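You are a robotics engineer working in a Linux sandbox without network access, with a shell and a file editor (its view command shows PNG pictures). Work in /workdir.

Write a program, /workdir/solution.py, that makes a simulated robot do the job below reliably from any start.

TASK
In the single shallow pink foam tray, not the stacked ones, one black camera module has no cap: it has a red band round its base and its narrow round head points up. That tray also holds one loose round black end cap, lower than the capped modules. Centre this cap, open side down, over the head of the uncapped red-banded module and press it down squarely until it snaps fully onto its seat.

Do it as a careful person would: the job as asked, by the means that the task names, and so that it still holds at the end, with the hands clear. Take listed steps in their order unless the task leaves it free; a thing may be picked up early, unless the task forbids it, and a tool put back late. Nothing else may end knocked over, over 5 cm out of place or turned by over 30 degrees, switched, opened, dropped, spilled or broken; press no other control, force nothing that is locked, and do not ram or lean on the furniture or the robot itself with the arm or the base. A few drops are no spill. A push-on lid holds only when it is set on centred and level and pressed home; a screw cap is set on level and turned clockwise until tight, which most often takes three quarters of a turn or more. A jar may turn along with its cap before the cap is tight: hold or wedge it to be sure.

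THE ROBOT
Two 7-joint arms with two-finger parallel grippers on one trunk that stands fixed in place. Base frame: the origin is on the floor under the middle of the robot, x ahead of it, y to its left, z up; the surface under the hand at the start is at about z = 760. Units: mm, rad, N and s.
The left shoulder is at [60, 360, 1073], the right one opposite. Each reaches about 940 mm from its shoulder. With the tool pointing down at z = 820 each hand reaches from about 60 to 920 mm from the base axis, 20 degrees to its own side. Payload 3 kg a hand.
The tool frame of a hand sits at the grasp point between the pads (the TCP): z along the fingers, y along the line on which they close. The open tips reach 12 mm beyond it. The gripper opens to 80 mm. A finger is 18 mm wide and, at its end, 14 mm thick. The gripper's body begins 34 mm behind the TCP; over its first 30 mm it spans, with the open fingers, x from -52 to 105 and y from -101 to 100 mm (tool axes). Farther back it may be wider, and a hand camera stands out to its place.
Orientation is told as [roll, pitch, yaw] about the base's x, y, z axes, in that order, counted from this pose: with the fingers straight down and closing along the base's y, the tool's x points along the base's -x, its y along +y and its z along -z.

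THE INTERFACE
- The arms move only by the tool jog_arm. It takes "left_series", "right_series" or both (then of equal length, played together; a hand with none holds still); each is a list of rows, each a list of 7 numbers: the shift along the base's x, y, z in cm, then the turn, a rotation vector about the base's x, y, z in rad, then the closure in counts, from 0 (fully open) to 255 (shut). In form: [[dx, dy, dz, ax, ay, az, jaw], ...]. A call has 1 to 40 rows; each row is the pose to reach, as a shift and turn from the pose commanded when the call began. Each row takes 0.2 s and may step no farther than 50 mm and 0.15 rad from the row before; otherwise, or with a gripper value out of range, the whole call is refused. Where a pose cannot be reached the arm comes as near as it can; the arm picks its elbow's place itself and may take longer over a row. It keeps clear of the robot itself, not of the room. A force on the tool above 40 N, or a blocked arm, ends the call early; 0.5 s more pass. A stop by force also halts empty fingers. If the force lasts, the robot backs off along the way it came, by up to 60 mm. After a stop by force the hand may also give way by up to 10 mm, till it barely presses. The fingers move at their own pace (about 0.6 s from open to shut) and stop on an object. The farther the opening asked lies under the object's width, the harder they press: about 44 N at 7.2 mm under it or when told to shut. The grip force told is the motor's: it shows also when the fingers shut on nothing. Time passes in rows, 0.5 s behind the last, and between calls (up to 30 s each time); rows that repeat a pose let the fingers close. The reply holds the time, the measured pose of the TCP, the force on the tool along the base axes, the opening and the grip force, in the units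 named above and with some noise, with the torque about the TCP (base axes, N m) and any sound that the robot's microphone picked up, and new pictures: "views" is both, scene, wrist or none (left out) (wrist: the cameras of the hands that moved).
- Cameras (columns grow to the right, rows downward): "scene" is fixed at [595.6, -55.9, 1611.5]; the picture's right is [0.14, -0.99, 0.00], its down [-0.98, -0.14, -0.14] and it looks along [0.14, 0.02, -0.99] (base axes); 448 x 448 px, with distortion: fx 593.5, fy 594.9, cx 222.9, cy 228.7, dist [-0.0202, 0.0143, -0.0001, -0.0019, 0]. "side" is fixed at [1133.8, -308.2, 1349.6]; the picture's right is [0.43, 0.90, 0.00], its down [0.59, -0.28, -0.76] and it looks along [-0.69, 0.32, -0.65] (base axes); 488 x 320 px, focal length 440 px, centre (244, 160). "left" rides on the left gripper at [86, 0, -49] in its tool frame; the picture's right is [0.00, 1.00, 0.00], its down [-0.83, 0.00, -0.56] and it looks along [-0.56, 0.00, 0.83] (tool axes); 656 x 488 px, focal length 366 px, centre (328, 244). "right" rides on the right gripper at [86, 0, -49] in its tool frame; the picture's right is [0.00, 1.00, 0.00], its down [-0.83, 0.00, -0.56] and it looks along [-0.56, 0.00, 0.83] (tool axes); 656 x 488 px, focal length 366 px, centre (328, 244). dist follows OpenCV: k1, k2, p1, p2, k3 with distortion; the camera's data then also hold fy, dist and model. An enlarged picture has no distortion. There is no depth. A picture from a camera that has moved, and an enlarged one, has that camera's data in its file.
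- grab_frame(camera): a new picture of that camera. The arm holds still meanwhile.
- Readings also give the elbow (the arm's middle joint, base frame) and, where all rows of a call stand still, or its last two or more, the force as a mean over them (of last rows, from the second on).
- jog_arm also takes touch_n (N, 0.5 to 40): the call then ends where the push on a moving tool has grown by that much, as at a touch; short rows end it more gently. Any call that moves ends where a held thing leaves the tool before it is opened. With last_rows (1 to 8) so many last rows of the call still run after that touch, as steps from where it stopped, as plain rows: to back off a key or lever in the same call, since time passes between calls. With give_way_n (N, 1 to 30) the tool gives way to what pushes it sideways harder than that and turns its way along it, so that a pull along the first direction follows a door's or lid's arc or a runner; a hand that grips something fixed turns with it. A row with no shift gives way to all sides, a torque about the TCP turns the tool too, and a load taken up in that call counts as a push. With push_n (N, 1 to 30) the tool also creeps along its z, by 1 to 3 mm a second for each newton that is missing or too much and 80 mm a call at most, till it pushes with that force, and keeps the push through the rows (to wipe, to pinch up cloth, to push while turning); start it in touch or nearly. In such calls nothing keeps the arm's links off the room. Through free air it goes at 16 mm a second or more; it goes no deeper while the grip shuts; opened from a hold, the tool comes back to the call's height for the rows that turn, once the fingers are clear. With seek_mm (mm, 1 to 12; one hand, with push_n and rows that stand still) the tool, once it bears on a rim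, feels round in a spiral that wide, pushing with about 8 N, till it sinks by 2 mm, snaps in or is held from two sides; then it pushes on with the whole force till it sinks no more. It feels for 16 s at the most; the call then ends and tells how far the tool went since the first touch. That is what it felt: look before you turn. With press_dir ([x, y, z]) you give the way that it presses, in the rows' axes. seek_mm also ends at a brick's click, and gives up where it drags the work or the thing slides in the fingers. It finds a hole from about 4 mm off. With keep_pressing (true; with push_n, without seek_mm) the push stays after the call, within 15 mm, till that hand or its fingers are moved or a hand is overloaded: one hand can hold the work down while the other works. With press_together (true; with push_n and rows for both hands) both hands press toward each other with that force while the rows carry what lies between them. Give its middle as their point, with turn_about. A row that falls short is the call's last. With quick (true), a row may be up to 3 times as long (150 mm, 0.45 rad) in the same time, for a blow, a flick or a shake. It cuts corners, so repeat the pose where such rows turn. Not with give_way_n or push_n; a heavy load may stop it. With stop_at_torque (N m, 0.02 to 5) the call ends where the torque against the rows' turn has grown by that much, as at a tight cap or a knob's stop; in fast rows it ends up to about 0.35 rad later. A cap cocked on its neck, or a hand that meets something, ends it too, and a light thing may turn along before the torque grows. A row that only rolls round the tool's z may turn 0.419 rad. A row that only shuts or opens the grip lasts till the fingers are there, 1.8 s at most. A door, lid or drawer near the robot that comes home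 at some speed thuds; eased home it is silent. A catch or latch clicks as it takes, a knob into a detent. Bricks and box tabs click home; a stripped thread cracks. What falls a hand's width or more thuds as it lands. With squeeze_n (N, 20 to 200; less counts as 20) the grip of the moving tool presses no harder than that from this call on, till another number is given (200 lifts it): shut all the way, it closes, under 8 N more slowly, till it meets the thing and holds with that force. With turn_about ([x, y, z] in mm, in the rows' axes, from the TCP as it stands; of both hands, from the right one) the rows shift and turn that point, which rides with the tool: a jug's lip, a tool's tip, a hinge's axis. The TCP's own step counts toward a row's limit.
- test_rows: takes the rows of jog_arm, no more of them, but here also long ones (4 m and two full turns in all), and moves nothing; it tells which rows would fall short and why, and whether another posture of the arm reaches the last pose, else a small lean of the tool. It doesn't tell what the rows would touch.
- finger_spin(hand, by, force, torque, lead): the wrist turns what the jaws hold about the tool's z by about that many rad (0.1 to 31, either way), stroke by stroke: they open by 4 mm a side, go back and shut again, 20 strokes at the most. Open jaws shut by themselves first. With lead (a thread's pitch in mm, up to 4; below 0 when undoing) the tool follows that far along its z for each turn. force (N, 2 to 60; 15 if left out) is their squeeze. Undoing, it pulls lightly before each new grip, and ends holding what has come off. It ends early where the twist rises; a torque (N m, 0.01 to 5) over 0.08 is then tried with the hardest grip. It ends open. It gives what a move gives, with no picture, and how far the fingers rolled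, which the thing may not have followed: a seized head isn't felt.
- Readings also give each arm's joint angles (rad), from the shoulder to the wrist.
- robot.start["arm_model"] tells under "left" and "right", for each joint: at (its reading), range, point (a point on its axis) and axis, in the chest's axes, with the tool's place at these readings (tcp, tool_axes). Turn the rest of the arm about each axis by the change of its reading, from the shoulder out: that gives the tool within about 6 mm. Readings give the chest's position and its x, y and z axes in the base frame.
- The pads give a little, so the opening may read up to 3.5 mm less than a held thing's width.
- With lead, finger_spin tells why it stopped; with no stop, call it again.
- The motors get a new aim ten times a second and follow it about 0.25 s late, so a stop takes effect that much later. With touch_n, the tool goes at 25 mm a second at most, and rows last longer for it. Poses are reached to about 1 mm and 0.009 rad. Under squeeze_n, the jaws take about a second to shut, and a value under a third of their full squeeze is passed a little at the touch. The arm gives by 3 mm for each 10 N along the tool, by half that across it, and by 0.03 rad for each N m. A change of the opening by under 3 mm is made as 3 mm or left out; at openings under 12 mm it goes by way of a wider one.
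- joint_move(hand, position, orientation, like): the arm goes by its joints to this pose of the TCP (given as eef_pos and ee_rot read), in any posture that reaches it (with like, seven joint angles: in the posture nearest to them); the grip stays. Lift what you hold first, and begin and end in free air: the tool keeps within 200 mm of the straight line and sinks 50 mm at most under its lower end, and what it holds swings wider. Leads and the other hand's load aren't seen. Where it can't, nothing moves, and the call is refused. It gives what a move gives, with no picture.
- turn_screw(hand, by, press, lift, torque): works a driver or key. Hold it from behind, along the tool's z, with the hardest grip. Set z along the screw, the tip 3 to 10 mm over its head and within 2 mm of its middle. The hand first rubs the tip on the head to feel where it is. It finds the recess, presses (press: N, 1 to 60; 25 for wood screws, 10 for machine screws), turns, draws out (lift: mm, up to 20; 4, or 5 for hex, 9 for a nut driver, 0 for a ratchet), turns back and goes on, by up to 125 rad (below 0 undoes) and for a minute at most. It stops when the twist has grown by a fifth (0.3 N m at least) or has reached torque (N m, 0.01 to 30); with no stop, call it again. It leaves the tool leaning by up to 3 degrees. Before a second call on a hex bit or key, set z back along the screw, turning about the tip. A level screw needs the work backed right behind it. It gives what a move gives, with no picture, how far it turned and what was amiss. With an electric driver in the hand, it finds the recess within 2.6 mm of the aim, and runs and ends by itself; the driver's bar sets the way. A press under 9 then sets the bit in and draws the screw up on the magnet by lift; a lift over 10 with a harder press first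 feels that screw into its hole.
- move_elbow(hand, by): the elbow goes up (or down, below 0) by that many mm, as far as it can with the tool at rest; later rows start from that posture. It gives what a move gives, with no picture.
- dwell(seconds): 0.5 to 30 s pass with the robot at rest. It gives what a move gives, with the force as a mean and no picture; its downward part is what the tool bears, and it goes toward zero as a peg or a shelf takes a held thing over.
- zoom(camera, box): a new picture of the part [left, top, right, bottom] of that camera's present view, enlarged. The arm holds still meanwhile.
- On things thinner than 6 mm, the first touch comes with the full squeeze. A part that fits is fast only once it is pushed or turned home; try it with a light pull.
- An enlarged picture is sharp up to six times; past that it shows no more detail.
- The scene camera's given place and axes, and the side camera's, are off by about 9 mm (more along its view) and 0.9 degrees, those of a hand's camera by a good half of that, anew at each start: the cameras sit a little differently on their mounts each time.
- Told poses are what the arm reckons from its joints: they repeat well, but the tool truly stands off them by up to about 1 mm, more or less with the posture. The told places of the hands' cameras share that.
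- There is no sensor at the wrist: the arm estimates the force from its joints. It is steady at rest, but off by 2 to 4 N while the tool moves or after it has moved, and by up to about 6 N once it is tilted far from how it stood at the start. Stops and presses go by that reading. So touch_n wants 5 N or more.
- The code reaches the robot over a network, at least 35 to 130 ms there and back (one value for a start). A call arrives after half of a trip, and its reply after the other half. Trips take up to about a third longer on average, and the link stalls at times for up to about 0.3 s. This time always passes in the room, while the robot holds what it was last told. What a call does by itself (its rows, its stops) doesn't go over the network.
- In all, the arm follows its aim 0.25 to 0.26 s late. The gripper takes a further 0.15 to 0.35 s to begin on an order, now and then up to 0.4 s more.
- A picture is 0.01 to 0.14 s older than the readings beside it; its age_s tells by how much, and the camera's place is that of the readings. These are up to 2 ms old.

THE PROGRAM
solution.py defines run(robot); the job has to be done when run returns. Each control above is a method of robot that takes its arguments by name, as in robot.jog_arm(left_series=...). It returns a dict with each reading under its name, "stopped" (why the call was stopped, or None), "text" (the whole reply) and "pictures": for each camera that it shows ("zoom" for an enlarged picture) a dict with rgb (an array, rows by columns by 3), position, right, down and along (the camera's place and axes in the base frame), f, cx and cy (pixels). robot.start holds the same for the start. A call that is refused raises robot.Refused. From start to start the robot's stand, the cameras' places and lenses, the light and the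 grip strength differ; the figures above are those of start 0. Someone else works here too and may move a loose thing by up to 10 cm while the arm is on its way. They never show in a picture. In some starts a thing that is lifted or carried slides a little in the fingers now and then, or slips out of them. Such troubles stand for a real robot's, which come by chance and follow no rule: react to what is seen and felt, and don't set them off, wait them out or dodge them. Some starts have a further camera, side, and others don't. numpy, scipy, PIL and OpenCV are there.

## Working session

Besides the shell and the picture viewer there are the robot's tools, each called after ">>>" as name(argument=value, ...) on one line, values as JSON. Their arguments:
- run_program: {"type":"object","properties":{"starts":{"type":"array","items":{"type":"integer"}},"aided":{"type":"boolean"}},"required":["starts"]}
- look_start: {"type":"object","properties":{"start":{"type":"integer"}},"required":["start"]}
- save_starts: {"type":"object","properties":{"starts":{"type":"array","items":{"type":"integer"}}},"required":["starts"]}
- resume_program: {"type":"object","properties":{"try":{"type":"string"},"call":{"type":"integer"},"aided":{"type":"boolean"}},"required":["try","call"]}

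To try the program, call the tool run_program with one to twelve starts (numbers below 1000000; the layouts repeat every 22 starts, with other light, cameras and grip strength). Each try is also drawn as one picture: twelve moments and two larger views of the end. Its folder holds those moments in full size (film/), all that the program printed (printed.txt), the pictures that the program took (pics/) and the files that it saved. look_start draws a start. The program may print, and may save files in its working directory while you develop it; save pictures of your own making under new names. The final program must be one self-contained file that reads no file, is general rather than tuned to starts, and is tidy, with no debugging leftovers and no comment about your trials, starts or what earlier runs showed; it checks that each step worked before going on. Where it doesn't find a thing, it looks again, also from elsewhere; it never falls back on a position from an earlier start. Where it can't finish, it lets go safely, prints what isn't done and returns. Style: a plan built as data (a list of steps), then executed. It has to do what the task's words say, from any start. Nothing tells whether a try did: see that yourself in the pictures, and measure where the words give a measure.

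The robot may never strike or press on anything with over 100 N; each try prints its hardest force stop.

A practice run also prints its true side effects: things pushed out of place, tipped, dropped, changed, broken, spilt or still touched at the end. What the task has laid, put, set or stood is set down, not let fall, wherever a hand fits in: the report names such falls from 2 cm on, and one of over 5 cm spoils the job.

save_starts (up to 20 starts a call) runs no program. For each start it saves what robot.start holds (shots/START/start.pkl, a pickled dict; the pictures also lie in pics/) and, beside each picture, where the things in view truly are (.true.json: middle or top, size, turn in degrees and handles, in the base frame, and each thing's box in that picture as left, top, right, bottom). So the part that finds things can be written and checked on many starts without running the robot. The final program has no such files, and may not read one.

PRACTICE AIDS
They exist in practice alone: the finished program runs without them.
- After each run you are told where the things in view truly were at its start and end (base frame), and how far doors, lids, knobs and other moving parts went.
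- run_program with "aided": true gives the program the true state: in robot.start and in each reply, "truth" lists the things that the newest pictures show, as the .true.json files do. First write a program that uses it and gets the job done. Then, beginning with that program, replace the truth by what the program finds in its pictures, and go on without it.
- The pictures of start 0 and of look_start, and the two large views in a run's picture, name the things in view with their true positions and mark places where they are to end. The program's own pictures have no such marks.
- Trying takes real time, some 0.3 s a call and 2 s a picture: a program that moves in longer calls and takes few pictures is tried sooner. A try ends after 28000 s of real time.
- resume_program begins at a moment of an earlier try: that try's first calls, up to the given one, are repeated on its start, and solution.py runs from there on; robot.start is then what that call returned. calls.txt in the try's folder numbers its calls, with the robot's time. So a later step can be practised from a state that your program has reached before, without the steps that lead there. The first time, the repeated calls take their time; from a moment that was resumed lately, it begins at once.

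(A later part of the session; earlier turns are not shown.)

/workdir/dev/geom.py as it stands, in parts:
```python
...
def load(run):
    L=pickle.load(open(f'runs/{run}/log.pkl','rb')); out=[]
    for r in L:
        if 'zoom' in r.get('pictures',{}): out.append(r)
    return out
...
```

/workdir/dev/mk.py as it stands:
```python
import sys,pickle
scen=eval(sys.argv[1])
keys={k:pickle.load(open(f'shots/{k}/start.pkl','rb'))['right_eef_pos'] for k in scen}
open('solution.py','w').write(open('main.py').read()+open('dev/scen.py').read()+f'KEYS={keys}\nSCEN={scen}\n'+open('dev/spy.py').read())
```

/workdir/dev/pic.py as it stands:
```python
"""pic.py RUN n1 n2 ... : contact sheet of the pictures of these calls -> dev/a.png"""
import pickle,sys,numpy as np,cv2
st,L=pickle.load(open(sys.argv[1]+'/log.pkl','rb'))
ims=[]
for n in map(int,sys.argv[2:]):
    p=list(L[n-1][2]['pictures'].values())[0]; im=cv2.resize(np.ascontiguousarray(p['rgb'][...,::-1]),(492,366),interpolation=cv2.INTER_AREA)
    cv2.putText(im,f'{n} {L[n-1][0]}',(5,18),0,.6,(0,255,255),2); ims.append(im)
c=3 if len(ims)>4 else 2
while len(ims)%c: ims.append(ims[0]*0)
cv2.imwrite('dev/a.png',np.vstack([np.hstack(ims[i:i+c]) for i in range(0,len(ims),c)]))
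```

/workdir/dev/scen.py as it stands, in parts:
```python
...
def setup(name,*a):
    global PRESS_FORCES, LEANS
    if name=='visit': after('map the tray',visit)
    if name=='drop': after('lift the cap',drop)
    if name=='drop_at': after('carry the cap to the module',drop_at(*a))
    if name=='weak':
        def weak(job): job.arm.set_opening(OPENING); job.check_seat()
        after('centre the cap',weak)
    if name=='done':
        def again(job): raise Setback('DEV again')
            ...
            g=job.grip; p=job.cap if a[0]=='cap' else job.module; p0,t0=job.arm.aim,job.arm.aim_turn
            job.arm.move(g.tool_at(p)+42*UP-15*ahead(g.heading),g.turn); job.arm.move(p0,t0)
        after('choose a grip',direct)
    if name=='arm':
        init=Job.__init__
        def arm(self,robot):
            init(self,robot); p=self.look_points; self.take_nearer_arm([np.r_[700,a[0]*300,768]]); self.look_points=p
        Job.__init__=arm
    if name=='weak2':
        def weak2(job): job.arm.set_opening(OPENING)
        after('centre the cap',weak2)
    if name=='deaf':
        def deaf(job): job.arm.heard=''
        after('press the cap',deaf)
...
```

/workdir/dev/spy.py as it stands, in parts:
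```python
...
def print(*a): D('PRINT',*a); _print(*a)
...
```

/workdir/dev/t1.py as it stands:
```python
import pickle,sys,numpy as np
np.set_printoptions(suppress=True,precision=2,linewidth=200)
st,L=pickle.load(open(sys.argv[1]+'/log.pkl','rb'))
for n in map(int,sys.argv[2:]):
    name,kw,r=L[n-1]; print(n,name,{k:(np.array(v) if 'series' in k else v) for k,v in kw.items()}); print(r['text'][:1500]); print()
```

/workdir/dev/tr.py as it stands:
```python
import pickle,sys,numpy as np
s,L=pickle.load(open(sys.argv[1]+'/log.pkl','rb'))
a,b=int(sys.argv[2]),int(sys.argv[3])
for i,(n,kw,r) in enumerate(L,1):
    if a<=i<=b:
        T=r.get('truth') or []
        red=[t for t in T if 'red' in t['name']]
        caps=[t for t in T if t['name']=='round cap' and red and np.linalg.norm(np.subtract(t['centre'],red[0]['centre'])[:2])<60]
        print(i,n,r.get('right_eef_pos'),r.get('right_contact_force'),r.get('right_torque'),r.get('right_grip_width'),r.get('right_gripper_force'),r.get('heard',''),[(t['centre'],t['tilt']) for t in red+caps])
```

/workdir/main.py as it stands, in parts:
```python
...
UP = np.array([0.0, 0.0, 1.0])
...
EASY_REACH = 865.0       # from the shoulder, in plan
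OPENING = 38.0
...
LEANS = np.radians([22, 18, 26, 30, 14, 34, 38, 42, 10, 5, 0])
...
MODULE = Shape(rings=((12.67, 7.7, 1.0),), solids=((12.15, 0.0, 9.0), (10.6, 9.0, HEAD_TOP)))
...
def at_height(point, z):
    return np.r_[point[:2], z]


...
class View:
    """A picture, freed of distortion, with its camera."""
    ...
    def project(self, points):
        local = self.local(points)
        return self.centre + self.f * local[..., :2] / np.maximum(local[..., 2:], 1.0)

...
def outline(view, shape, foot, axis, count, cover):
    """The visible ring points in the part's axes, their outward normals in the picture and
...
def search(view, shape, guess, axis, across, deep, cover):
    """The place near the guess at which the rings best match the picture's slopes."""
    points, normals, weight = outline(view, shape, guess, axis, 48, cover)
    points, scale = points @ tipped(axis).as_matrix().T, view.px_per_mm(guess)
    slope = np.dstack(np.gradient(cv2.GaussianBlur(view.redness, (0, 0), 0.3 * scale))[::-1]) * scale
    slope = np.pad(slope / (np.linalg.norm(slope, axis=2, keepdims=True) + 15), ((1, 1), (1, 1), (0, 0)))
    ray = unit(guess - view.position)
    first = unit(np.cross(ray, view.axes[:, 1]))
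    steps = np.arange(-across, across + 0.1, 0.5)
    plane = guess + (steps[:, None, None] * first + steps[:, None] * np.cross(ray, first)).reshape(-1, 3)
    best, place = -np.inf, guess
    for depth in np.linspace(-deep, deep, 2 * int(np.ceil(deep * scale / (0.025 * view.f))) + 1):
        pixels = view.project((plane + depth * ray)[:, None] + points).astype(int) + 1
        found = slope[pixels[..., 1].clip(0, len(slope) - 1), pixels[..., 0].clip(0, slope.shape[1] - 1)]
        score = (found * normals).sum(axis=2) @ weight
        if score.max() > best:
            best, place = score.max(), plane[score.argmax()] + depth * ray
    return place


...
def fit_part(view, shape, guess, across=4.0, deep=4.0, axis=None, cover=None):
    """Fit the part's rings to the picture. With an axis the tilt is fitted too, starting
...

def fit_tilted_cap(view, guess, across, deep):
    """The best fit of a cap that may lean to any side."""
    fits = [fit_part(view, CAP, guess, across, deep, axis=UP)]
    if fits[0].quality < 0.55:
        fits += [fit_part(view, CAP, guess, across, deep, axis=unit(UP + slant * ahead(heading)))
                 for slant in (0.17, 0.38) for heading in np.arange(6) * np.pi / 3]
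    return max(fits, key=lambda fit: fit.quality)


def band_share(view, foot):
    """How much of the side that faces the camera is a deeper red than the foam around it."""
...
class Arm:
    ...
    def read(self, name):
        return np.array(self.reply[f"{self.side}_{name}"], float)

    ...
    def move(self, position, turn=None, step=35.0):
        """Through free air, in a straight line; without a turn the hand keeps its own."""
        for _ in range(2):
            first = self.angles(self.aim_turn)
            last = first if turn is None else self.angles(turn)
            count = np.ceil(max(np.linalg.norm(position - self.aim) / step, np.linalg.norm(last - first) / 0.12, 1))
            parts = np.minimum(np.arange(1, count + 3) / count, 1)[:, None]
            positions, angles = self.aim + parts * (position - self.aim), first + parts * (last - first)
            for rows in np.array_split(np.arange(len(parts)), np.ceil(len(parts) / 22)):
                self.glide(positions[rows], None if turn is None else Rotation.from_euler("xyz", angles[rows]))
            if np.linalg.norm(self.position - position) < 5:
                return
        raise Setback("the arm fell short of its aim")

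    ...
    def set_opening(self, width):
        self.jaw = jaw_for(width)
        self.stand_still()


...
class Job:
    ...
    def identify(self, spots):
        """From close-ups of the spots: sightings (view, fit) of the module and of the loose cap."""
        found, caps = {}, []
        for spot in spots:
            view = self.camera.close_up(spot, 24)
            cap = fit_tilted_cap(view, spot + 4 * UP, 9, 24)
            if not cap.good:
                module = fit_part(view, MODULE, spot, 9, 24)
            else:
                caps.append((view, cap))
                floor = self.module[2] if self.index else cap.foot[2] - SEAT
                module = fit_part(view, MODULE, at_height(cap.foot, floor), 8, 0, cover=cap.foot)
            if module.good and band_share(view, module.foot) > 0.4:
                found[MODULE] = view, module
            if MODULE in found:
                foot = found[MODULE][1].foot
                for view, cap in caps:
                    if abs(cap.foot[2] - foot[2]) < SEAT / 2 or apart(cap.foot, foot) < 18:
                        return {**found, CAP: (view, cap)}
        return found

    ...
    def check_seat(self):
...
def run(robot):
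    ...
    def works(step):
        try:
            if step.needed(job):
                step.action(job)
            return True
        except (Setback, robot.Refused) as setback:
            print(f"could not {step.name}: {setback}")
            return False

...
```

```bash
cd /workdir; grep -vE "fit|mount|band" runs/020_start1/detail.txt | cut -c1-170 | sed -n 34,62p; python dev/tr.py runs/020_start1 34 52 | grep jog | cut -c1-190; echo; grep -vE "fit|mount|band" runs/020_start4/detail.txt | cut -c1-170 | sed -n 30,45p;  python dev/tr.py runs/020_start4 28 42 | grep jog | cut -c1-190
```

```text
#35 t43.3 r [738.3, -50.3, 801.1] [0.021, 0.375, -2.703] F [-0.7, 1.6, 0.1] w 24.3 q4 1.583 {'touch_n': 6}  
#36 t44.2 r [738.6, -50.2, 800.0] [0.021, 0.375, -2.703] F [-0.9, 1.6, 0.1] w 24.3 q4 1.583 {'touch_n': 6}  
#37 t45.0 r [738.5, -50.1, 798.9] [0.021, 0.375, -2.703] F [-1.1, 2.2, 0.2] w 24.3 q4 1.581 {'touch_n': 6}  
#38 t46.4 r [738.8, -49.9, 795.7] [0.021, 0.375, -2.703] F [-1.3, 1.5, 3.2] w 24.3 q4 1.576 {'touch_n': 6}  
   SLIP True lag 0.3
STEP DEV weak2 [25. 22.] [([740.0, -50.0, 778.0], 0), ([740.0, -50.0, 786.0], 1)]
#40 t48.3 r [738.3, -49.8, 795.0] [0.021, 0.375, -2.703] F [-0.8, 1.3, 0.7] w 38.3 q4 1.578  snap 
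STEP confirm that the cap is seated [25. 22.] [([740.0, -50.0, 778.0], 0), ([740.0, -50.0, 786.0], 0)]
#41 t49.5 r [738.0, -49.5, 816.8] [0.021, 0.375, -2.703] F [-0.9, 1.2, -0.1] w 38.3 q4 1.6   
PRINT cap +1.3 mm over its seat, tilted 0.3 degrees, snap heard
PRINT could not confirm that the cap is seated: the cap is not home
STEP come to rest [25. 22.] [([740.0, -50.0, 778.0], 0), ([740.0, -50.0, 786.0], 0)]
#43 t51.2 r [738.1, -49.6, 816.7] [0.021, 0.375, -2.703] F [-0.7, 1.2, 0.0] w 38.3 q4 1.6   
STEP take the hand away [25. 22.] [([740.0, -50.0, 778.0], 0), ([740.0, -50.0, 786.0], 0)]
#44 t52.7 r [737.7, -49.9, 841.2] [0.021, 0.375, -2.703] F [-2.2, 2.2, -2.0] w 38.3 q4 1.623   
#45 t54.5 r [704.0, -65.0, 939.9] [0.021, 0.377, -2.703] F [-1.6, 0.5, -0.5] w 38.3 q4 1.826   
STEP park the idle arm [25. 22.] [([740.0, -50.0, 778.0], 0), ([740.0, -50.0, 786.0], 0)]
STEP find the module and the loose cap [25. 22.] [([740.0, -50.0, 778.0], 0), ([740.0, -50.0, 786.0], 0)]
#46 t58.2 r [667.0, -54.5, 971.9] [0.01, 0.181, 1.667] F [0.1, -0.3, 0.6] w 38.3 q4 1.534   
#47 t62.0 r [634.2, -45.5, 1000.2] [0.004, 0.0, 0.002] F [-1.3, 1.6, 0.6] w 38.3 q4 1.73   
#58 t72.7 r [644.7, -49.3, 999.6] [0.002, 0.0, 0.002] F [-1.3, 1.8, 0.1] w 38.3 q4 1.695   
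#70 t86.1 r [689.8, -40.8, 999.3] [0.002, 0.0, 0.002] F [-1.4, 1.2, -0.3] w 38.3 q4 1.466   
#82 t100.1 r [689.1, -240.3, 999.5] [0.004, 0.0, 0.002] F [-1.0, 1.9, 0.0] w 38.3 q4 1.792   
STEP keep to this arm [25. 22.] [([740.0, -50.0, 778.0], 0)]
STEP map the tray from above [25. 22.] [([740.0, -50.0, 778.0], 0)]
#85 t104.5 r [686.7, -150.1, 977.8] [0.0, 0.288, 1.96] F [-0.7, -0.1, -0.1] w 38.3 q4 1.716   
#86 t108.2 r [684.5, -75.5, 959.7] [-0.004, 0.523, -2.714] F [-2.1, 0.8, -1.3] w 38.3 q4 2.0   
STEP choose a grip [25. 22.] [([740.0, -50.0, 778.0], 0), ([740.0, -50.0, 786.0], 0)]
STEP go over the cap [25. 22.] [([740.0, -50.0, 778.0], 0), ([740.0, -50.0, 786.0], 0)]
34 jog_arm [738.3, -50.5, 802.1] [-0.7, 1.0, 0.2] [0.06, -0.19, 0.05] 24.3 32.1  [([740.0, -50.0, 778.0], 0), ([740.0, -50.0, 792.0], 1)]
35 jog_arm [738.3, -50.3, 801.1] [-0.7, 1.6, 0.1] [0.08, -0.17, 0.03] 24.3 32.2  [([740.0, -50.0, 778.0], 0), ([740.0, -50.0, 791.0], 1)]
36 jog_arm [738.6, -50.2, 800.0] [-0.9, 1.6, 0.1] [0.02, -0.19, 0.05] 24.3 31.7  [([740.0, -50.0, 778.0], 0), ([740.0, -50.0, 790.0], 1)]
37 jog_arm [738.5, -50.1, 798.9] [-1.1, 2.2, 0.2] [-0.03, -0.23, -0.01] 24.3 32.1  [([740.0, -50.0, 778.0], 0), ([740.0, -50.0, 789.0], 1)]
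38 jog_arm [738.8, -49.9, 795.7] [-1.3, 1.5, 3.2] [-0.15, -0.05, 0.07] 24.3 31.7  [([740.0, -50.0, 778.0], 0), ([740.0, -50.0, 786.0], 1)]
40 jog_arm [738.3, -49.8, 795.0] [-0.8, 1.3, 0.7] [0.01, -0.09, 0.04] 38.3 0.1 snap [([740.0, -50.0, 778.0], 0), ([740.0, -50.0, 786.0], 0)]
41 jog_arm [738.0, -49.5, 816.8] [-0.9, 1.2, -0.1] [-0.1, -0.16, -0.07] 38.3 0.0  [([740.0, -50.0, 778.0], 0), ([740.0, -50.0, 786.0], 0)]
43 jog_arm [738.1, -49.6, 816.7] [-0.7, 1.2, 0.0] [-0.09, -0.15, -0.06] 38.3 0.1  [([740.0, -50.0, 778.0], 0), ([740.0, -50.0, 786.0], 0)]
44 jog_arm [737.7, -49.9, 841.2] [-2.2, 2.2, -2.0] [-0.08, -0.33, -0.23] 38.3 0.2  [([740.0, -50.0, 778.0], 0), ([740.0, -50.0, 786.0], 0)]
45 jog_arm [704.0, -65.0, 939.9] [-1.6, 0.5, -0.5] [0.12, -0.27, -0.08] 38.3 0.2  [([740.0, -50.0, 778.0], 0), ([740.0, -50.0, 786.0], 0)]
46 jog_arm [667.0, -54.5, 971.9] [0.1, -0.3, 0.6] [0.15, -0.09, -0.06] 38.3 0.1  [([740.0, -50.0, 778.0], 0), ([740.0, -50.0, 786.0], 0)]
47 jog_arm [634.2, -45.5, 1000.2] [-1.3, 1.6, 0.6] [-0.06, -0.2, -0.06] 38.3 0.2  [([740.0, -50.0, 778.0], 0), ([740.0, -50.0, 786.0], 0)]

   PAIR out/side/up [ 0.44  0.29 21.75] tilt [-0.1 -0.1] seat [739.02 -50.45 768.36] [([740.0, -50.0, 778.0], 0), ([740.0, -50.0, 795.0], 0)]
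#32 t43.1 l [738.6, -49.5, 804.9] [0.019, 0.38, 2.606] F [1.3, -1.2, 0.7] w 25.0 q4 1.347   
   PAIR out/side/up [ 0.17 -0.03 21.44] tilt [-0. -0.] seat [738.98 -50.53 768.36] [([740.0, -50.0, 778.0], 0), ([740.0, -50.0, 795.0], 0)]
#34 t44.8 l [738.5, -49.6, 801.6] [0.019, 0.38, 2.606] F [1.9, -0.3, 2.3] w 25.0 q4 1.344 {'touch_n': 6}  
#35 t45.6 l [738.8, -49.7, 800.5] [0.019, 0.38, 2.606] F [0.8, 0.6, 2.6] w 25.0 q4 1.342 {'touch_n': 6}  
#36 t46.4 l [738.7, -49.7, 799.4] [0.019, 0.38, 2.606] F [1.5, 0.4, 2.2] w 25.0 q4 1.34 {'touch_n': 6}  
#37 t47.2 l [738.4, -49.6, 798.3] [0.019, 0.38, 2.606] F [0.8, 0.6, 1.5] w 25.0 q4 1.34 {'touch_n': 6}  
#38 t48.6 l [738.8, -49.8, 795.7] [0.019, 0.382, 2.606] F [1.2, -0.7, 3.3] w 25.0 q4 1.337 {'touch_n': 6}  
   SLIP True lag 1.3
STEP DEV weak [-31.  22.] [([740.0, -50.0, 778.0], 0), ([740.0, -51.0, 786.0], 0)]
#40 t50.9 l [738.6, -49.9, 794.2] [0.019, 0.382, 2.606] F [-0.2, -0.3, 0.7] w 38.0 q4 1.333  snap 
#41 t52.1 l [738.0, -50.4, 817.8] [0.019, 0.382, 2.606] F [0.4, 2.2, 1.0] w 38.0 q4 1.363   
PRINT cap +1.5 mm over its seat, tilted 0.2 degrees, snap heard
PRINT could not DEV weak: the cap is not home
STEP come to rest [-31.  22.] [([740.0, -50.0, 778.0], 0), ([740.0, -51.0, 786.0], 0)]
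#43 t54.0 l [738.0, -50.4, 817.6] [0.019, 0.382, 2.606] F [0.3, 1.9, 1.0] w 38.0 q4 1.363   
28 jog_arm [409.7, -379.8, 1073.0] [0.8, -0.9, -0.8] [0.23, -0.01, -0.03] 80.0 0.1  [([740.0, -50.0, 778.0], 0), ([739.0, -50.0, 798.0], 0)]
30 jog_arm [409.7, -379.8, 1073.0] [0.8, -0.8, -0.8] [0.24, -0.02, -0.03] 80.0 0.0  [([740.0, -50.0, 778.0], 0), ([740.0, -50.0, 795.0], 0)]
32 jog_arm [409.7, -379.8, 1073.0] [0.7, -0.8, -0.7] [0.22, -0.02, -0.01] 80.0 0.0  [([740.0, -50.0, 778.0], 0), ([740.0, -50.0, 795.0], 0)]
34 jog_arm [409.7, -379.8, 1073.0] [0.8, -0.9, -0.8] [0.24, -0.03, -0.02] 80.0 0.0  [([740.0, -50.0, 778.0], 0), ([740.0, -50.0, 791.0], 0)]
35 jog_arm [409.7, -379.8, 1073.0] [0.7, -0.8, -0.7] [0.23, -0.04, 0.01] 80.0 0.1  [([740.0, -50.0, 778.0], 0), ([740.0, -50.0, 790.0], 0)]
36 jog_arm [409.7, -379.8, 1073.0] [0.8, -0.9, -0.6] [0.21, -0.03, -0.03] 80.0 0.0  [([740.0, -50.0, 778.0], 0), ([740.0, -50.0, 789.0], 0)]
37 jog_arm [409.7, -379.8, 1073.0] [0.8, -0.8, -0.8] [0.23, -0.02, 0.0] 80.0 0.1  [([740.0, -50.0, 778.0], 0), ([740.0, -50.0, 788.0], 0)]
38 jog_arm [409.6, -379.8, 1073.0] [0.8, -0.8, -0.7] [0.23, 0.0, -0.01] 80.0 0.2  [([740.0, -50.0, 778.0], 0), ([740.0, -51.0, 786.0], 0)]
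40 jog_arm [409.7, -379.8, 1073.0] [0.8, -0.8, -0.7] [0.21, -0.02, -0.02] 80.0 0.1 snap [([740.0, -50.0, 778.0], 0), ([740.0, -51.0, 786.0], 0)]
41 jog_arm [409.6, -379.8, 1073.0] [1.0, -0.6, -0.9] [0.21, -0.03, -0.06] 80.0 0.1  [([740.0, -50.0, 778.0], 0), ([740.0, -51.0, 786.0], 0)]
```

```bash
cd /workdir; sed -n 36,42p runs/020_start1/calls.txt | cut -c1-100; python dev/t1.py runs/020_start1 40 | grep -vE "left_|chest|joint|elbow|^ " | cut -c1-200; grep -E "SLIP|DEV weak" -B1 -A2 runs/019_start3/detail.txt | cut -c1-150 | head -14; cat > solution.py <<'E'
import numpy as np
def run(robot):
    def show(tag,r):
        T=r.get('truth') or []
        red=[t for t in T if 'red' in t['name']]
        caps=[t for t in T if t['name']=='round cap' and red and np.linalg.norm(np.subtract(t['centre'],red[0]['centre'])[:2])<60]
        print(tag,r['right_eef_pos'][2],r['right_contact_force'][2],r.get('right_mean force',[0,0,0])[2],r.get('heard',''),[t['centre'][2] for t in red+caps])
    for k in range(2): show('dwell',robot.jog_arm(right_series=[[0,0,0,0,0,0,255]]*10))
    for k in range(7):
        show('down',robot.jog_arm(right_series=[[0,0,-.08,0,0,0,255]]*8))
    show('open',robot.jog_arm(right_series=[[0,0,0.4,0,0,0,134]]*5))
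    show('up',robot.jog_arm(right_series=[[0,0,2,0,0,0,134]]*3))
E
```

```text
36 44.2 s jog_arm
37 45.0 s jog_arm
38 46.4 s jog_arm
39 46.4 s zoom
40 48.3 s jog_arm
41 49.5 s jog_arm
42 49.5 s zoom
40 jog_arm {'right_series': array([[  0.  ,   0.  ,   0.  ,   0.  ,   0.  ,   0.  , 133.88],
time: 48.3
right_eef_pos: [738.3, -49.8, 795.0]
right_ee_rot: [0.021, 0.375, -2.703]
right_contact_force: [-0.8, 1.3, 0.7]
right_mean force: [-0.81, 1.43, 1.11]
right_torque: [0.01, -0.09, 0.04]
right_grip_width: 38.3
right_gripper_force: 0.1
heard: snap

#80 t108.2 r [790.2, -100.4, 796.6] [0.001, 0.384, -2.803] F [-1.6, 0.4, 5.1] w 23.1 q4 1.445 {'touch_n': 6}  
   SLIP True lag 2.0
     fit CAP [ 790.54 -100.48  780.52] tilt [ 3.3 -0.1] q 0.73
STEP DEV weak [20. 22.] [([791.0, -100.0, 778.0], 1), ([791.0, -100.0, 786.0], 3)]
#82 t110.4 r [789.3, -100.6, 794.7] [0.002, 0.385, -2.803] F [1.2, 3.3, 1.0] w 38.1 q4 1.449   
#83 t111.6 r [788.6, -100.1, 816.9] [0.002, 0.385, -2.803] F [1.1, 1.5, -0.3] w 38.1 q4 1.475   
--
PRINT cap +1.3 mm over its seat, tilted 0.3 degrees, snap not heard
PRINT could not DEV weak: the cap is not home
STEP come to rest [20. 22.] [([791.0, -100.0, 778.0], 0), ([791.0, -100.0, 786.0], 0)]
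#85 t113.4 r [788.7, -100.1, 816.8] [0.002, 0.384, -2.803] F [1.0, 1.4, -0.3] w 38.1 q4 1.475   
```

>>> resume_program(try="020_start1", call=39, aided=true)

```text
start 1: the program ran to its end; ended at 69 s after 11 calls; force stops 0; side effects: none; picture: runs/021_start1/film.png
truly, at the start (base frame, mm): red-banded reject module middle [740.0, -50.0, 778.0], turned -90.0 degrees; round cap middle [707.0, -201.0, 785.0], turned 80.0 degrees; camera module middle [707.0, -201.0, 778.0], turned 80.0 degrees; round cap middle [714.0, -166.0, 785.0], turned -150.0 degrees; round cap middle [739.0, -203.0, 785.0], turned -140.0 degrees; camera module middle [714.0, -166.0, 778.0], turned -150.0 degrees; camera module middle [739.0, -203.0, 778.0], turned -140.0 degrees; round cap middle [748.0, -158.0, 785.0], turned -145.0 degrees; camera module middle [748.0, -158.0, 778.0], turned -145.0 degrees; camera module middle [828.0, -286.0, 823.0], turned -97.0 degrees; camera module middle [828.0, -319.0, 823.0], turned -81.0 degrees; camera module middle [827.0, -353.0, 823.0], turned -88.0 degrees; camera module middle [826.0, -386.0, 823.0], turned -84.0 degrees; camera module middle [827.0, -420.0, 823.0], turned -87.0 degrees; camera module middle [862.0, -286.0, 823.0], turned -93.0 degrees; camera module middle [861.0, -319.0, 823.0], turned -90.0 degrees
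truly, at the end (base frame, mm): red-banded reject module middle [740.0, -49.0, 778.0], turned -90.0 degrees; round cap middle [740.0, -49.0, 786.0], turned -96.0 degrees; round cap middle [748.0, -158.0, 785.0], turned -145.0 degrees; camera module middle [748.0, -158.0, 778.0], turned -145.0 degrees; round cap middle [714.0, -166.0, 785.0], turned -150.0 degrees; camera module middle [714.0, -166.0, 778.0], turned -150.0 degrees; foam work tray middle [881.0, -51.0, 774.0], turned -90.0 degrees; round cap middle [739.0, -203.0, 785.0], turned -140.0 degrees; round cap middle [707.0, -201.0, 785.0], turned 80.0 degrees; camera module middle [739.0, -203.0, 778.0], turned -140.0 degrees; camera module middle [828.0, -286.0, 823.0], turned -97.0 degrees; camera module middle [862.0, -286.0, 823.0], turned -93.0 degrees; camera module middle [828.0, -319.0, 823.0], turned -81.0 degrees; round cap middle [991.0, 110.0, 785.0], turned -160.0 degrees; camera module middle [991.0, 110.0, 778.0], turned -160.0 degrees; round cap middle [1040.0, -60.0, 785.0], turned 160.0 degrees
dwell 796.0 3.6 3.56  [778.0, 786.0]
dwell 796.0 3.6 3.64  [778.0, 786.0]
down 795.9 5.2 5.2  [778.0, 786.0]
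down 795.9 5.1 5.19  [778.0, 786.0]
down 795.8 6.5 6.48  [778.0, 786.0]
down 795.6 7.8 7.79  [778.0, 786.0]
down 795.6 7.7 7.66  [778.0, 786.0]
down 795.5 9.4 9.18  [778.0, 785.0]
down 795.4 10.6 10.66  [778.0, 785.0]
open 793.4 -0.3 -0.24  [778.0, 786.0]
up 813.1 -0.8 -0.79  [778.0, 786.0]
```

```bash
cd /workdir; grep -vE "fit|mount|band" runs/020_start0/detail.txt | cut -c1-190 | sed -n '/STEP press the cap home and open/,$p' | head -34; python dev/tr.py runs/020_start0 38 54 | grep jog | cut -c1-190
```

```text
STEP press the cap home and open the fingers [20. 22.] [([790.0, -100.0, 778.0], 0), ([790.0, -100.0, 786.0], 1)]
#42 t50.5 r [791.2, -99.5, 793.9] [0.032, 0.394, -2.787] F [0.2, -1.7, 15.5] w 24.8 q4 1.435 {'push_n': 16, 'press_dir': [0, 0, -1]} snap 
#43 t53.4 r [791.2, -99.4, 794.6] [0.032, 0.394, -2.787] F [0.8, -0.6, -1.0] w 37.6 q4 1.44   
STEP DEV deaf [20. 22.] [([791.0, -99.0, 778.0], 0), ([791.0, -99.0, 785.0], 0)]
STEP press the cap home with the fingertips [20. 22.] [([791.0, -99.0, 778.0], 0), ([791.0, -99.0, 785.0], 0)]
#44 t54.5 r [790.3, -100.2, 807.4] [0.03, 0.386, -2.787] F [0.5, -1.4, -0.5] w 37.6 q4 1.456   
#45 t55.7 r [790.5, -99.4, 817.6] [0.03, 0.386, -2.787] F [0.6, -1.8, -0.5] w 37.6 q4 1.463   
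#47 t57.8 r [790.6, -99.4, 817.6] [0.03, 0.386, -2.787] F [0.5, -1.7, -0.5] w 0.0 q4 1.463   
#48 t59.1 r [794.6, -98.8, 808.9] [0.03, 0.386, -2.787] F [0.9, -0.6, -1.2] w 0.0 q4 1.431   
#49 t61.3 r [794.3, -98.9, 805.3] [0.03, 0.386, -2.787] F [0.6, -1.5, 1.0] w 0.0 q4 1.428 {'touch_n': 6}  stopped in row 8 (right hand): the force on the tool changed by as much as was a
#50 t63.5 r [795.9, -97.8, 804.5] [0.03, 0.398, -2.787] F [-1.6, -2.5, 19.7] w 0.0 q4 1.422 {'push_n': 20, 'press_dir': [0, 0, -1]}  
#51 t65.6 r [797.6, -97.3, 804.2] [0.029, 0.402, -2.787] F [-1.5, -2.8, 27.0] w 0.0 q4 1.414 {'push_n': 28, 'press_dir': [0, 0, -1]}  
STEP confirm that the cap is seated [20. 22.] [([794.0, -97.0, 777.0], 0), ([794.0, -97.0, 784.0], 0)]
#52 t66.8 r [795.8, -97.8, 804.8] [0.03, 0.393, -2.787] F [1.9, -2.1, 8.7] w 0.0 q4 1.422   
#53 t67.9 r [796.5, -98.5, 810.5] [0.03, 0.386, -2.787] F [-0.4, -0.9, -1.9] w 0.0 q4 1.422   
PRINT could not confirm that the cap is seated: the arm fell short of its aim
STEP come to rest [20. 22.] [([792.0, -99.0, 778.0], 0), ([792.0, -99.0, 785.0], 0)]
#54 t69.5 r [796.6, -98.4, 810.7] [0.03, 0.386, -2.787] F [-0.4, -0.9, -1.9] w 0.0 q4 1.422   
STEP take the hand away [20. 22.] [([792.0, -99.0, 778.0], 0), ([792.0, -99.0, 785.0], 0)]
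#55 t71.0 r [796.6, -98.4, 835.6] [0.03, 0.386, -2.787] F [1.3, -1.8, -0.5] w 0.0 q4 1.447   
#56 t72.8 r [759.9, -111.0, 939.8] [0.03, 0.386, -2.787] F [1.5, -1.3, 0.0] w 0.0 q4 1.679   
STEP park the idle arm [20. 22.] [([792.0, -99.0, 778.0], 0), ([792.0, -99.0, 785.0], 0)]
STEP find the module and the loose cap [20. 22.] [([792.0, -99.0, 778.0], 0), ([792.0, -99.0, 785.0], 0)]
#57 t76.5 r [719.7, -102.6, 971.7] [0.014, 0.176, 1.627] F [-0.3, -1.5, 0.3] w 0.0 q4 1.381   
#58 t80.3 r [685.0, -95.5, 1000.8] [0.005, 0.0, -0.002] F [-0.1, -1.8, -0.7] w 0.0 q4 1.613   
#65 t82.6 r [688.4, -92.8, 999.8] [0.003, 0.002, -0.002] F [-1.0, -1.2, 0.2] w 0.0 q4 1.592   
#72 t85.1 r [689.7, -39.3, 999.9] [0.003, 0.002, -0.002] F [1.9, -3.2, -1.3] w 0.0 q4 1.464   
#81 t93.3 r [689.7, -239.7, 1000.2] [0.0, -0.002, 0.0] F [-0.1, -0.5, 0.3] w 0.0 q4 1.791   
STEP keep to this arm [20. 22.] [([792.0, -99.0, 778.0], 0), ([792.0, -99.0, 785.0], 0)]
STEP map the tray from above [20. 22.] [([792.0, -99.0, 778.0], 0), ([792.0, -99.0, 785.0], 0)]
#84 t97.5 r [714.0, -175.2, 979.3] [-0.002, 0.278, 1.859] F [0.1, -2.7, 0.5] w 0.0 q4 1.613   
#85 t101.2 r [735.7, -119.6, 960.5] [0.002, 0.525, -2.805] F [0.6, -1.9, 0.0] w 0.0 q4 1.88   
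STEP choose a grip [20. 22.] [([792.0, -99.0, 778.0], 0), ([792.0, -99.0, 785.0], 0)]
STEP go over the cap [20. 22.] [([792.0, -99.0, 778.0], 0), ([792.0, -99.0, 785.0], 0)]
38 jog_arm [789.7, -100.3, 799.4] [2.8, -1.6, -0.2] [0.16, 0.19, 0.15] 24.8 44.4  [([790.0, -100.0, 778.0], 0), ([790.0, -100.0, 790.0], 1)]
39 jog_arm [789.8, -100.0, 798.3] [2.8, -0.9, -0.2] [0.02, 0.2, 0.13] 24.8 44.2  [([790.0, -100.0, 778.0], 0), ([790.0, -100.0, 789.0], 1)]
40 jog_arm [789.9, -100.2, 795.5] [0.7, -0.1, 0.6] [0.14, -0.04, 0.1] 24.8 43.7  [([790.0, -100.0, 778.0], 0), ([790.0, -100.0, 786.0], 1)]
42 jog_arm [791.2, -99.5, 793.9] [0.2, -1.7, 15.5] [0.14, 0.06, 0.06] 24.8 43.9 snap [([792.0, -99.0, 777.0], 0), ([791.0, -99.0, 784.0], 1)]
43 jog_arm [791.2, -99.4, 794.6] [0.8, -0.6, -1.0] [0.15, 0.05, 0.09] 37.6 0.1  [([791.0, -99.0, 778.0], 0), ([791.0, -99.0, 785.0], 0)]
44 jog_arm [790.3, -100.2, 807.4] [0.5, -1.4, -0.5] [0.34, -0.05, 0.11] 37.6 0.0  [([791.0, -99.0, 778.0], 0), ([791.0, -99.0, 785.0], 0)]
45 jog_arm [790.5, -99.4, 817.6] [0.6, -1.8, -0.5] [0.34, 0.08, 0.05] 37.6 0.3  [([791.0, -99.0, 778.0], 0), ([791.0, -99.0, 785.0], 0)]
47 jog_arm [790.6, -99.4, 817.6] [0.5, -1.7, -0.5] [0.33, 0.07, 0.04] 0.0 34.5  [([791.0, -99.0, 778.0], 0), ([791.0, -99.0, 785.0], 0)]
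48 jog_arm [794.6, -98.8, 808.9] [0.9, -0.6, -1.2] [0.32, 0.0, 0.03] 0.0 34.1  [([791.0, -99.0, 778.0], 0), ([791.0, -99.0, 785.0], 0)]
49 jog_arm [794.3, -98.9, 805.3] [0.6, -1.5, 1.0] [0.44, 0.04, 0.16] 0.0 33.7  [([791.0, -99.0, 778.0], 0), ([791.0, -99.0, 785.0], 0)]
50 jog_arm [795.9, -97.8, 804.5] [-1.6, -2.5, 19.7] [0.39, 0.05, 0.2] 0.0 33.9  [([793.0, -98.0, 777.0], 0), ([793.0, -98.0, 784.0], 0)]
51 jog_arm [797.6, -97.3, 804.2] [-1.5, -2.8, 27.0] [0.38, 0.09, 0.21] 0.0 34.4  [([794.0, -97.0, 777.0], 0), ([794.0, -97.0, 784.0], 0)]
52 jog_arm [795.8, -97.8, 804.8] [1.9, -2.1, 8.7] [0.44, 0.04, 0.23] 0.0 34.1  [([793.0, -98.0, 778.0], 1), ([793.0, -98.0, 784.0], 1)]
53 jog_arm [796.5, -98.5, 810.5] [-0.4, -0.9, -1.9] [0.24, -0.01, 0.03] 0.0 34.4  [([792.0, -99.0, 778.0], 0), ([792.0, -99.0, 785.0], 0)]
54 jog_arm [796.6, -98.4, 810.7] [-0.4, -0.9, -1.9] [0.24, 0.0, 0.03] 0.0 34.0  [([792.0, -99.0, 778.0], 0), ([792.0, -99.0, 785.0], 0)]
```

```bash
cd /workdir; cut -c1-150 runs/020_start0/detail.txt | sed -n '/^#58 /,/^#84 /p'; cut -c1-150 runs/020_start1/detail.txt | sed -n '/^#47 /,/^#85 /p' | grep -v "CAP \[\(9\|1\)"; python dev/pic.py runs/020_start0 59 60 66 67 73 74
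```

```text
#58 t80.3 r [685.0, -95.5, 1000.8] [0.005, 0.0, -0.002] F [-0.1, -1.8, -0.7] w 0.0 q4 1.613   
     fit CAP [791.26 -99.69 780.98] tilt [ 0.6 -0.1] q 0.58
     fit CAP [ 788.7  -253.46  780.01] tilt [-0.   0.2] q 0.66
     fit CAP [ 797.55 -208.35  780.28] tilt [ 0.3 -0.1] q 0.61
     fit CAP [ 756.37 -250.8   780.74] tilt [-0.1 -0.1] q 0.65
     fit CAP [ 762.99 -215.72  781.26] tilt [ 0.8 -0.3] q 0.57
#65 t82.6 r [688.4, -92.8, 999.8] [0.003, 0.002, -0.002] F [-1.0, -1.2, 0.2] w 0.0 q4 1.592   
     fit CAP [791.17 -99.66 780.83] tilt [ 0.7 -0. ] q 0.6
     fit CAP [ 788.32 -253.26  780.34] tilt [-0.1  0.2] q 0.66
     fit CAP [ 797.47 -208.38  780.3 ] tilt [ 0.2 -0. ] q 0.67
     fit CAP [ 756.09 -250.73  780.9 ] tilt [ 0.1 -0.2] q 0.63
     fit CAP [ 762.59 -215.52  781.69] tilt [ 0.8 -0.5] q 0.61
#72 t85.1 r [689.7, -39.3, 999.9] [0.003, 0.002, -0.002] F [1.9, -3.2, -1.3] w 0.0 q4 1.464   
     fit CAP [791.7  -99.44 780.1 ] tilt [0.  0.5] q 0.64
     fit CAP [ 788.78 -253.51  779.59] tilt [-0.2  0.2] q 0.68
     fit CAP [ 797.76 -208.36  779.79] tilt [ 0.2 -0.1] q 0.68
     fit CAP [ 756.47 -250.88  780.15] tilt [0.1 0.1] q 0.71
     fit MOD [ 756.89 -251.39  768.36] tilt [0. 0.] q 0.95
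     band 0.0
     fit CAP [ 763.43 -215.8   780.47] tilt [ 0.  -0.1] q 0.65
#81 t93.3 r [689.7, -239.7, 1000.2] [0.0, -0.002, 0.0] F [-0.1, -0.5, 0.3] w 0.0 q4 1.791   
     fit CAP [792.73 -99.67 779.77] tilt [ 0.  -0.1] q 0.76
     fit MOD [792.95 -99.54 768.36] tilt [0. 0.] q 1.0
     band 0.91
     mount [ 0.9  4.5 -8.1] [ 0.0035  0.0035 -0.001 ] place 2 [792.96 -99.54 768.4 ]
     mount [ 0.9  4.5 -8.1] [ 0.0035  0.0035 -0.001 ] place 3 [792.73 -99.67 779.78]
STEP keep to this arm [20. 22.] [([792.0, -99.0, 778.0], 0), ([792.0, -99.0, 785.0], 0)]
STEP map the tray from above [20. 22.] [([792.0, -99.0, 778.0], 0), ([792.0, -99.0, 785.0], 0)]
#84 t97.5 r [714.0, -175.2, 979.3] [-0.002, 0.278, 1.859] F [0.1, -2.7, 0.5] w 0.0 q4 1.613   
#47 t62.0 r [634.2, -45.5, 1000.2] [0.004, 0.0, 0.002] F [-1.3, 1.6, 0.6] w 38.3 q4 1.73   
     fit CAP [738.46 -49.97 781.78] tilt [ 0.6 -0.1] q 0.64
     fit CAP [ 747.35 -157.74  780.07] tilt [-0.2 -0.1] q 0.72
     fit CAP [ 706.13 -200.34  780.65] tilt [-0.1 -0.1] q 0.73
     fit CAP [ 738.4  -202.86  779.94] tilt [-0.1  0.1] q 0.72
     fit CAP [ 713.12 -165.67  780.37] tilt [ 0.2 -0.1] q 0.63
#58 t72.7 r [644.7, -49.3, 999.6] [0.002, 0.0, 0.002] F [-1.3, 1.8, 0.1] w 38.3 q4 1.695   
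     fit CAP [738.66 -50.24 781.61] tilt [ 0.1 -0.3] q 0.67
     fit CAP [ 738.47 -203.02  780.01] tilt [-0.2  0.1] q 0.74
     fit CAP [ 747.09 -157.94  780.24] tilt [ 0.1 -0.1] q 0.66
     fit CAP [ 706.35 -200.82  780.27] tilt [ 0.  -0.1] q 0.76
     fit CAP [ 712.9  -165.59  780.92] tilt [ 0.2 -0.3] q 0.67
#70 t86.1 r [689.8, -40.8, 999.3] [0.002, 0.0, 0.002] F [-1.4, 1.2, -0.3] w 38.3 q4 1.466   
     fit CAP [738.69 -50.29 781.47] tilt [ 0.3 -0.2] q 0.66
     fit CAP [ 738.54 -203.43  779.73] tilt [-0.1  0.3] q 0.78
     fit CAP [ 747.37 -158.15  779.97] tilt [0.1 0. ] q 0.7
     fit CAP [ 706.41 -201.1   780.16] tilt [-0.2  0.1] q 0.78
     fit CAP [ 713.35 -166.11  780.29] tilt [-0.  0.] q 0.71
#82 t100.1 r [689.1, -240.3, 999.5] [0.004, 0.0, 0.002] F [-1.0, 1.9, 0.0] w 38.3 q4 1.792   
     fit CAP [739.2  -50.47 780.72] tilt [0.2 0.3] q 0.83
     fit MOD [739.54 -50.38 768.27] tilt [0. 0.] q 1.0
     band 0.9
     mount [-4.9  8.4 -0.8] [ 0.0034 -0.0029  0.0116] place 2 [739.55 -50.37 768.3 ]
     mount [-4.9  8.4 -0.8] [ 0.0034 -0.0029  0.0116] place 3 [739.21 -50.46 780.73]
STEP keep to this arm [25. 22.] [([740.0, -50.0, 778.0], 0)]
STEP map the tray from above [25. 22.] [([740.0, -50.0, 778.0], 0)]
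#85 t104.5 r [686.7, -150.1, 977.8] [0.0, 0.288, 1.96] F [-0.7, -0.1, -0.1] w 38.3 q4 1.716   
```

View /workdir/dev/a.png

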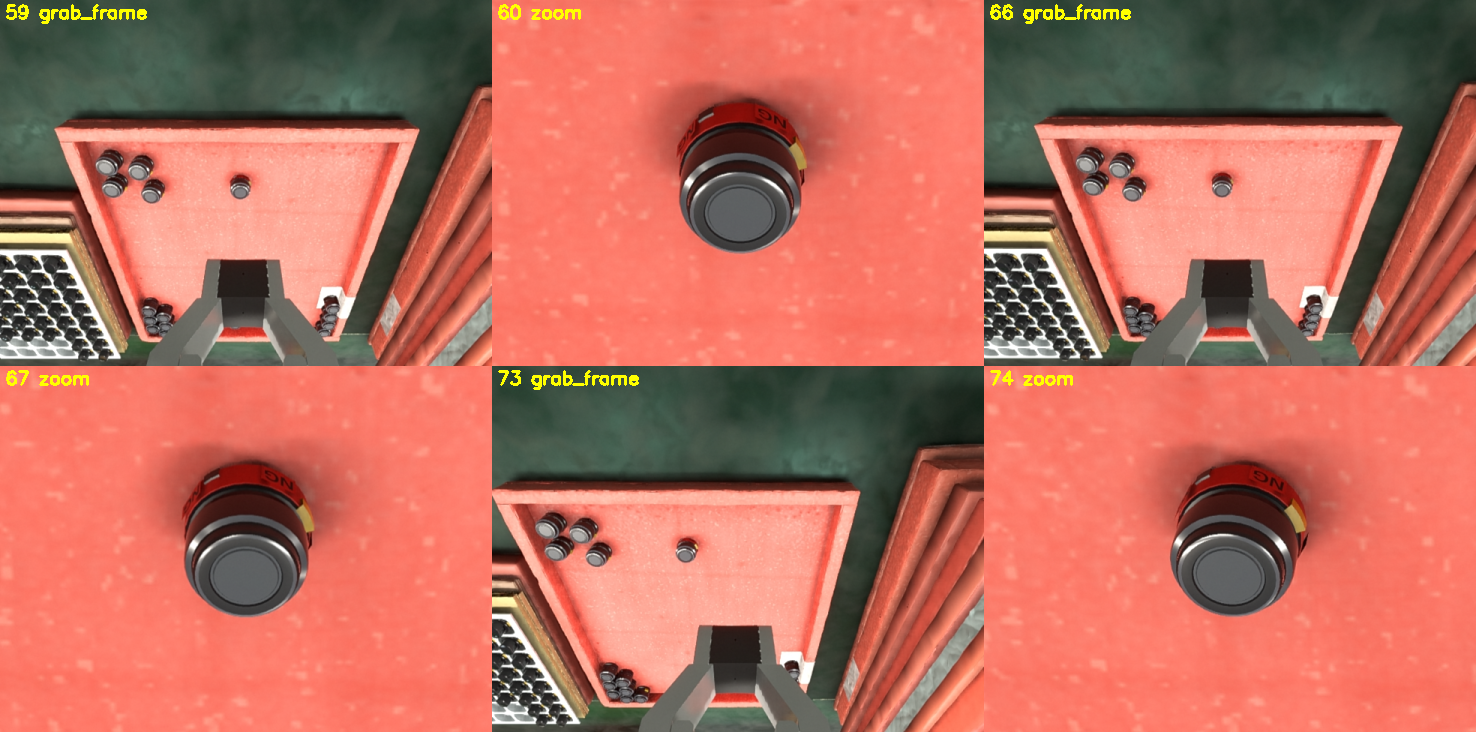

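```bash
cd /workdir; cat > dev/t2.py <<'E'
import pickle,sys,numpy as np,cv2
sys.path.insert(0,'.')
import main as m
np.set_printoptions(suppress=True,precision=2)
s,L=pickle.load(open('runs/020_start0/log.pkl','rb'))
mount=np.r_[0.9,4.5,-8.1,0.0035,0.0035,-0.001]
ims=[]
for i in (60,67,74,83):
    v=m.View(L[i-1][2]['pictures']['zoom'],mount)
    cap=m.fit_tilted_cap(v,np.r_[792,-99,779.],9,10)
    g=m.at_height(cap.foot,768.36)
    pl=m.search(v,m.MODULE,g,m.UP,8,0,cap.foot)
    f=m.fit_part(v,m.MODULE,g,8,0,cover=cap.foot)
    f3=m.fit_part(v,m.MODULE,g,3,0,cover=cap.foot)
    print(i,cap.foot,cap.quality,'search',pl,'fit',f.foot,f.quality,'fit3',f3.foot,f3.quality,m.band_share(v,g))
    im=v.rgb[...,::-1].copy()
    for foot,c in ((g,(0,255,0)),(pl,(255,0,0))):
        p,n,w=m.outline(v,m.MODULE,foot,m.UP,48,cap.foot)
        for q in v.project(foot+p): cv2.circle(im,tuple(q.astype(int).tolist()),2,c,-1)
    ims.append(im)
cv2.imwrite('dev/a.png',np.vstack([np.hstack(ims[:2]),np.hstack(ims[2:])]))
E
python dev/t2.py
```

```text
60 [791.22 -99.69 780.97] 0.5799319727891157 search [797.04 -99.72 772.25] fit [799.76 -99.78 768.36] 0.0 fit3 [792.46 -99.7  768.36] 0.8596491228070176 0.824
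67 [791.14 -99.66 780.81] 0.5959252971137522 search [ 796.98 -100.19  772.21] fit [ 799.63 -100.3   768.36] 0.0 fit3 [792.23 -99.7  768.36] 0.8596491228070176 0.848
74 [791.7  -99.45 780.04] 0.6445012787723785 search [ 796.99 -100.96  772.14] fit [ 799.56 -101.79  768.36] 0.0 fit3 [792.18 -99.55 768.36] 0.864406779661017 0.92
83 [792.7  -99.68 779.76] 0.7562879444926279 search [792.7  -99.68 768.36] fit [792.93 -99.56 768.36] 1.0 fit3 [792.93 -99.56 768.36] 1.0 0.88
```

View /workdir/dev/a.png

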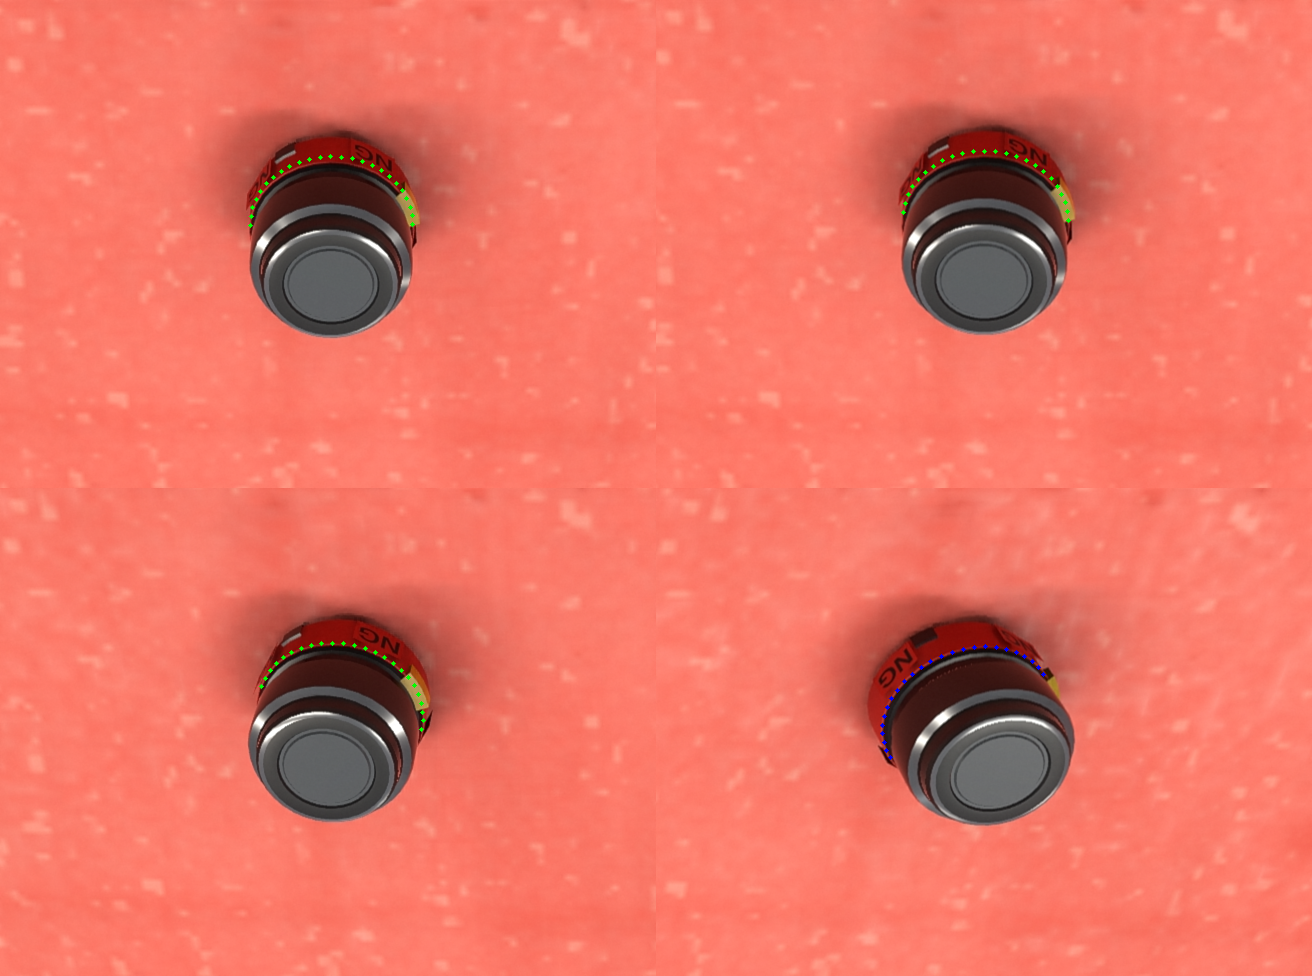

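```bash
cd /workdir; python - <<'E'
s=open('main.py').read()
def rep(a,b):
    global s
    assert s.count(a)==1,(s.count(a),a)
    s=s.replace(a,b)
rep('''                module = fit_part(view, MODULE, at_height(cap.foot, floor), 8, 0, cover=cap.foot)
''','''                module = best(fit_part(view, MODULE, at_height(cap.foot, floor), across, 0, cover=cap.foot)
                              for across in (3, 8))
''')
rep('''def fit_tilted_cap(view''','''def best(fits):
    return max(fits, key=lambda fit: fit.quality)


def fit_tilted_cap(view''')
rep('''                 for slant in (0.17, 0.38) for heading in np.arange(6) * np.pi / 3]
    return max(fits, key=lambda fit: fit.quality)''','''                 for slant in (0.17, 0.38) for heading in np.arange(6) * np.pi / 3]
    return best(fits)''')
rep('''    best, place = -np.inf, guess''','''    top, place = -np.inf, guess''')
rep('''        if score.max() > best:
            best, place =''','''        if score.max() > top:
            top, place =''')
rep('''        """Through free air, in a straight line; without a turn the hand keeps its own."""
        for _ in range(2):''','''        """Through free air, in a straight line; without a turn the hand keeps its own.
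        It takes several goes after a press, which leaves the commanded pose deep."""
        for _ in range(4):''')
rep("except (Setback, robot.Refused) as setback","except (Setback, robot.Refused, ValueError) as setback")
open('main.py','w').write(s)
s=open('dev/scen.py').read()
s=s.replace("def weak(job): job.arm.set_opening(OPENING); job.check_seat()","def weak(job): job.arm.move(job.arm.position+3*UP); job.arm.set_opening(OPENING); job.check_seat()")
s=s.replace("def weak2(job): job.arm.set_opening(OPENING)","def weak2(job): job.arm.move(job.arm.position+3*UP); job.arm.set_opening(OPENING)")
s=s.replace("global PRESS_FORCES, LEANS","global EASY_REACH, LEANS").replace("    if name=='weak2':","    if name=='easy': EASY_REACH=a[0]\n    if name=='weak2':")
open('dev/scen.py','w').write(s)
E
python dev/mk.py "{0:('deaf',),1:('weak2',),2:[('arm',1),('reloc','cap',66,55,'choose a grip')],4:('weak',),6:[('arm',1),('easy',840)]}"
```

```text
(no output)
```

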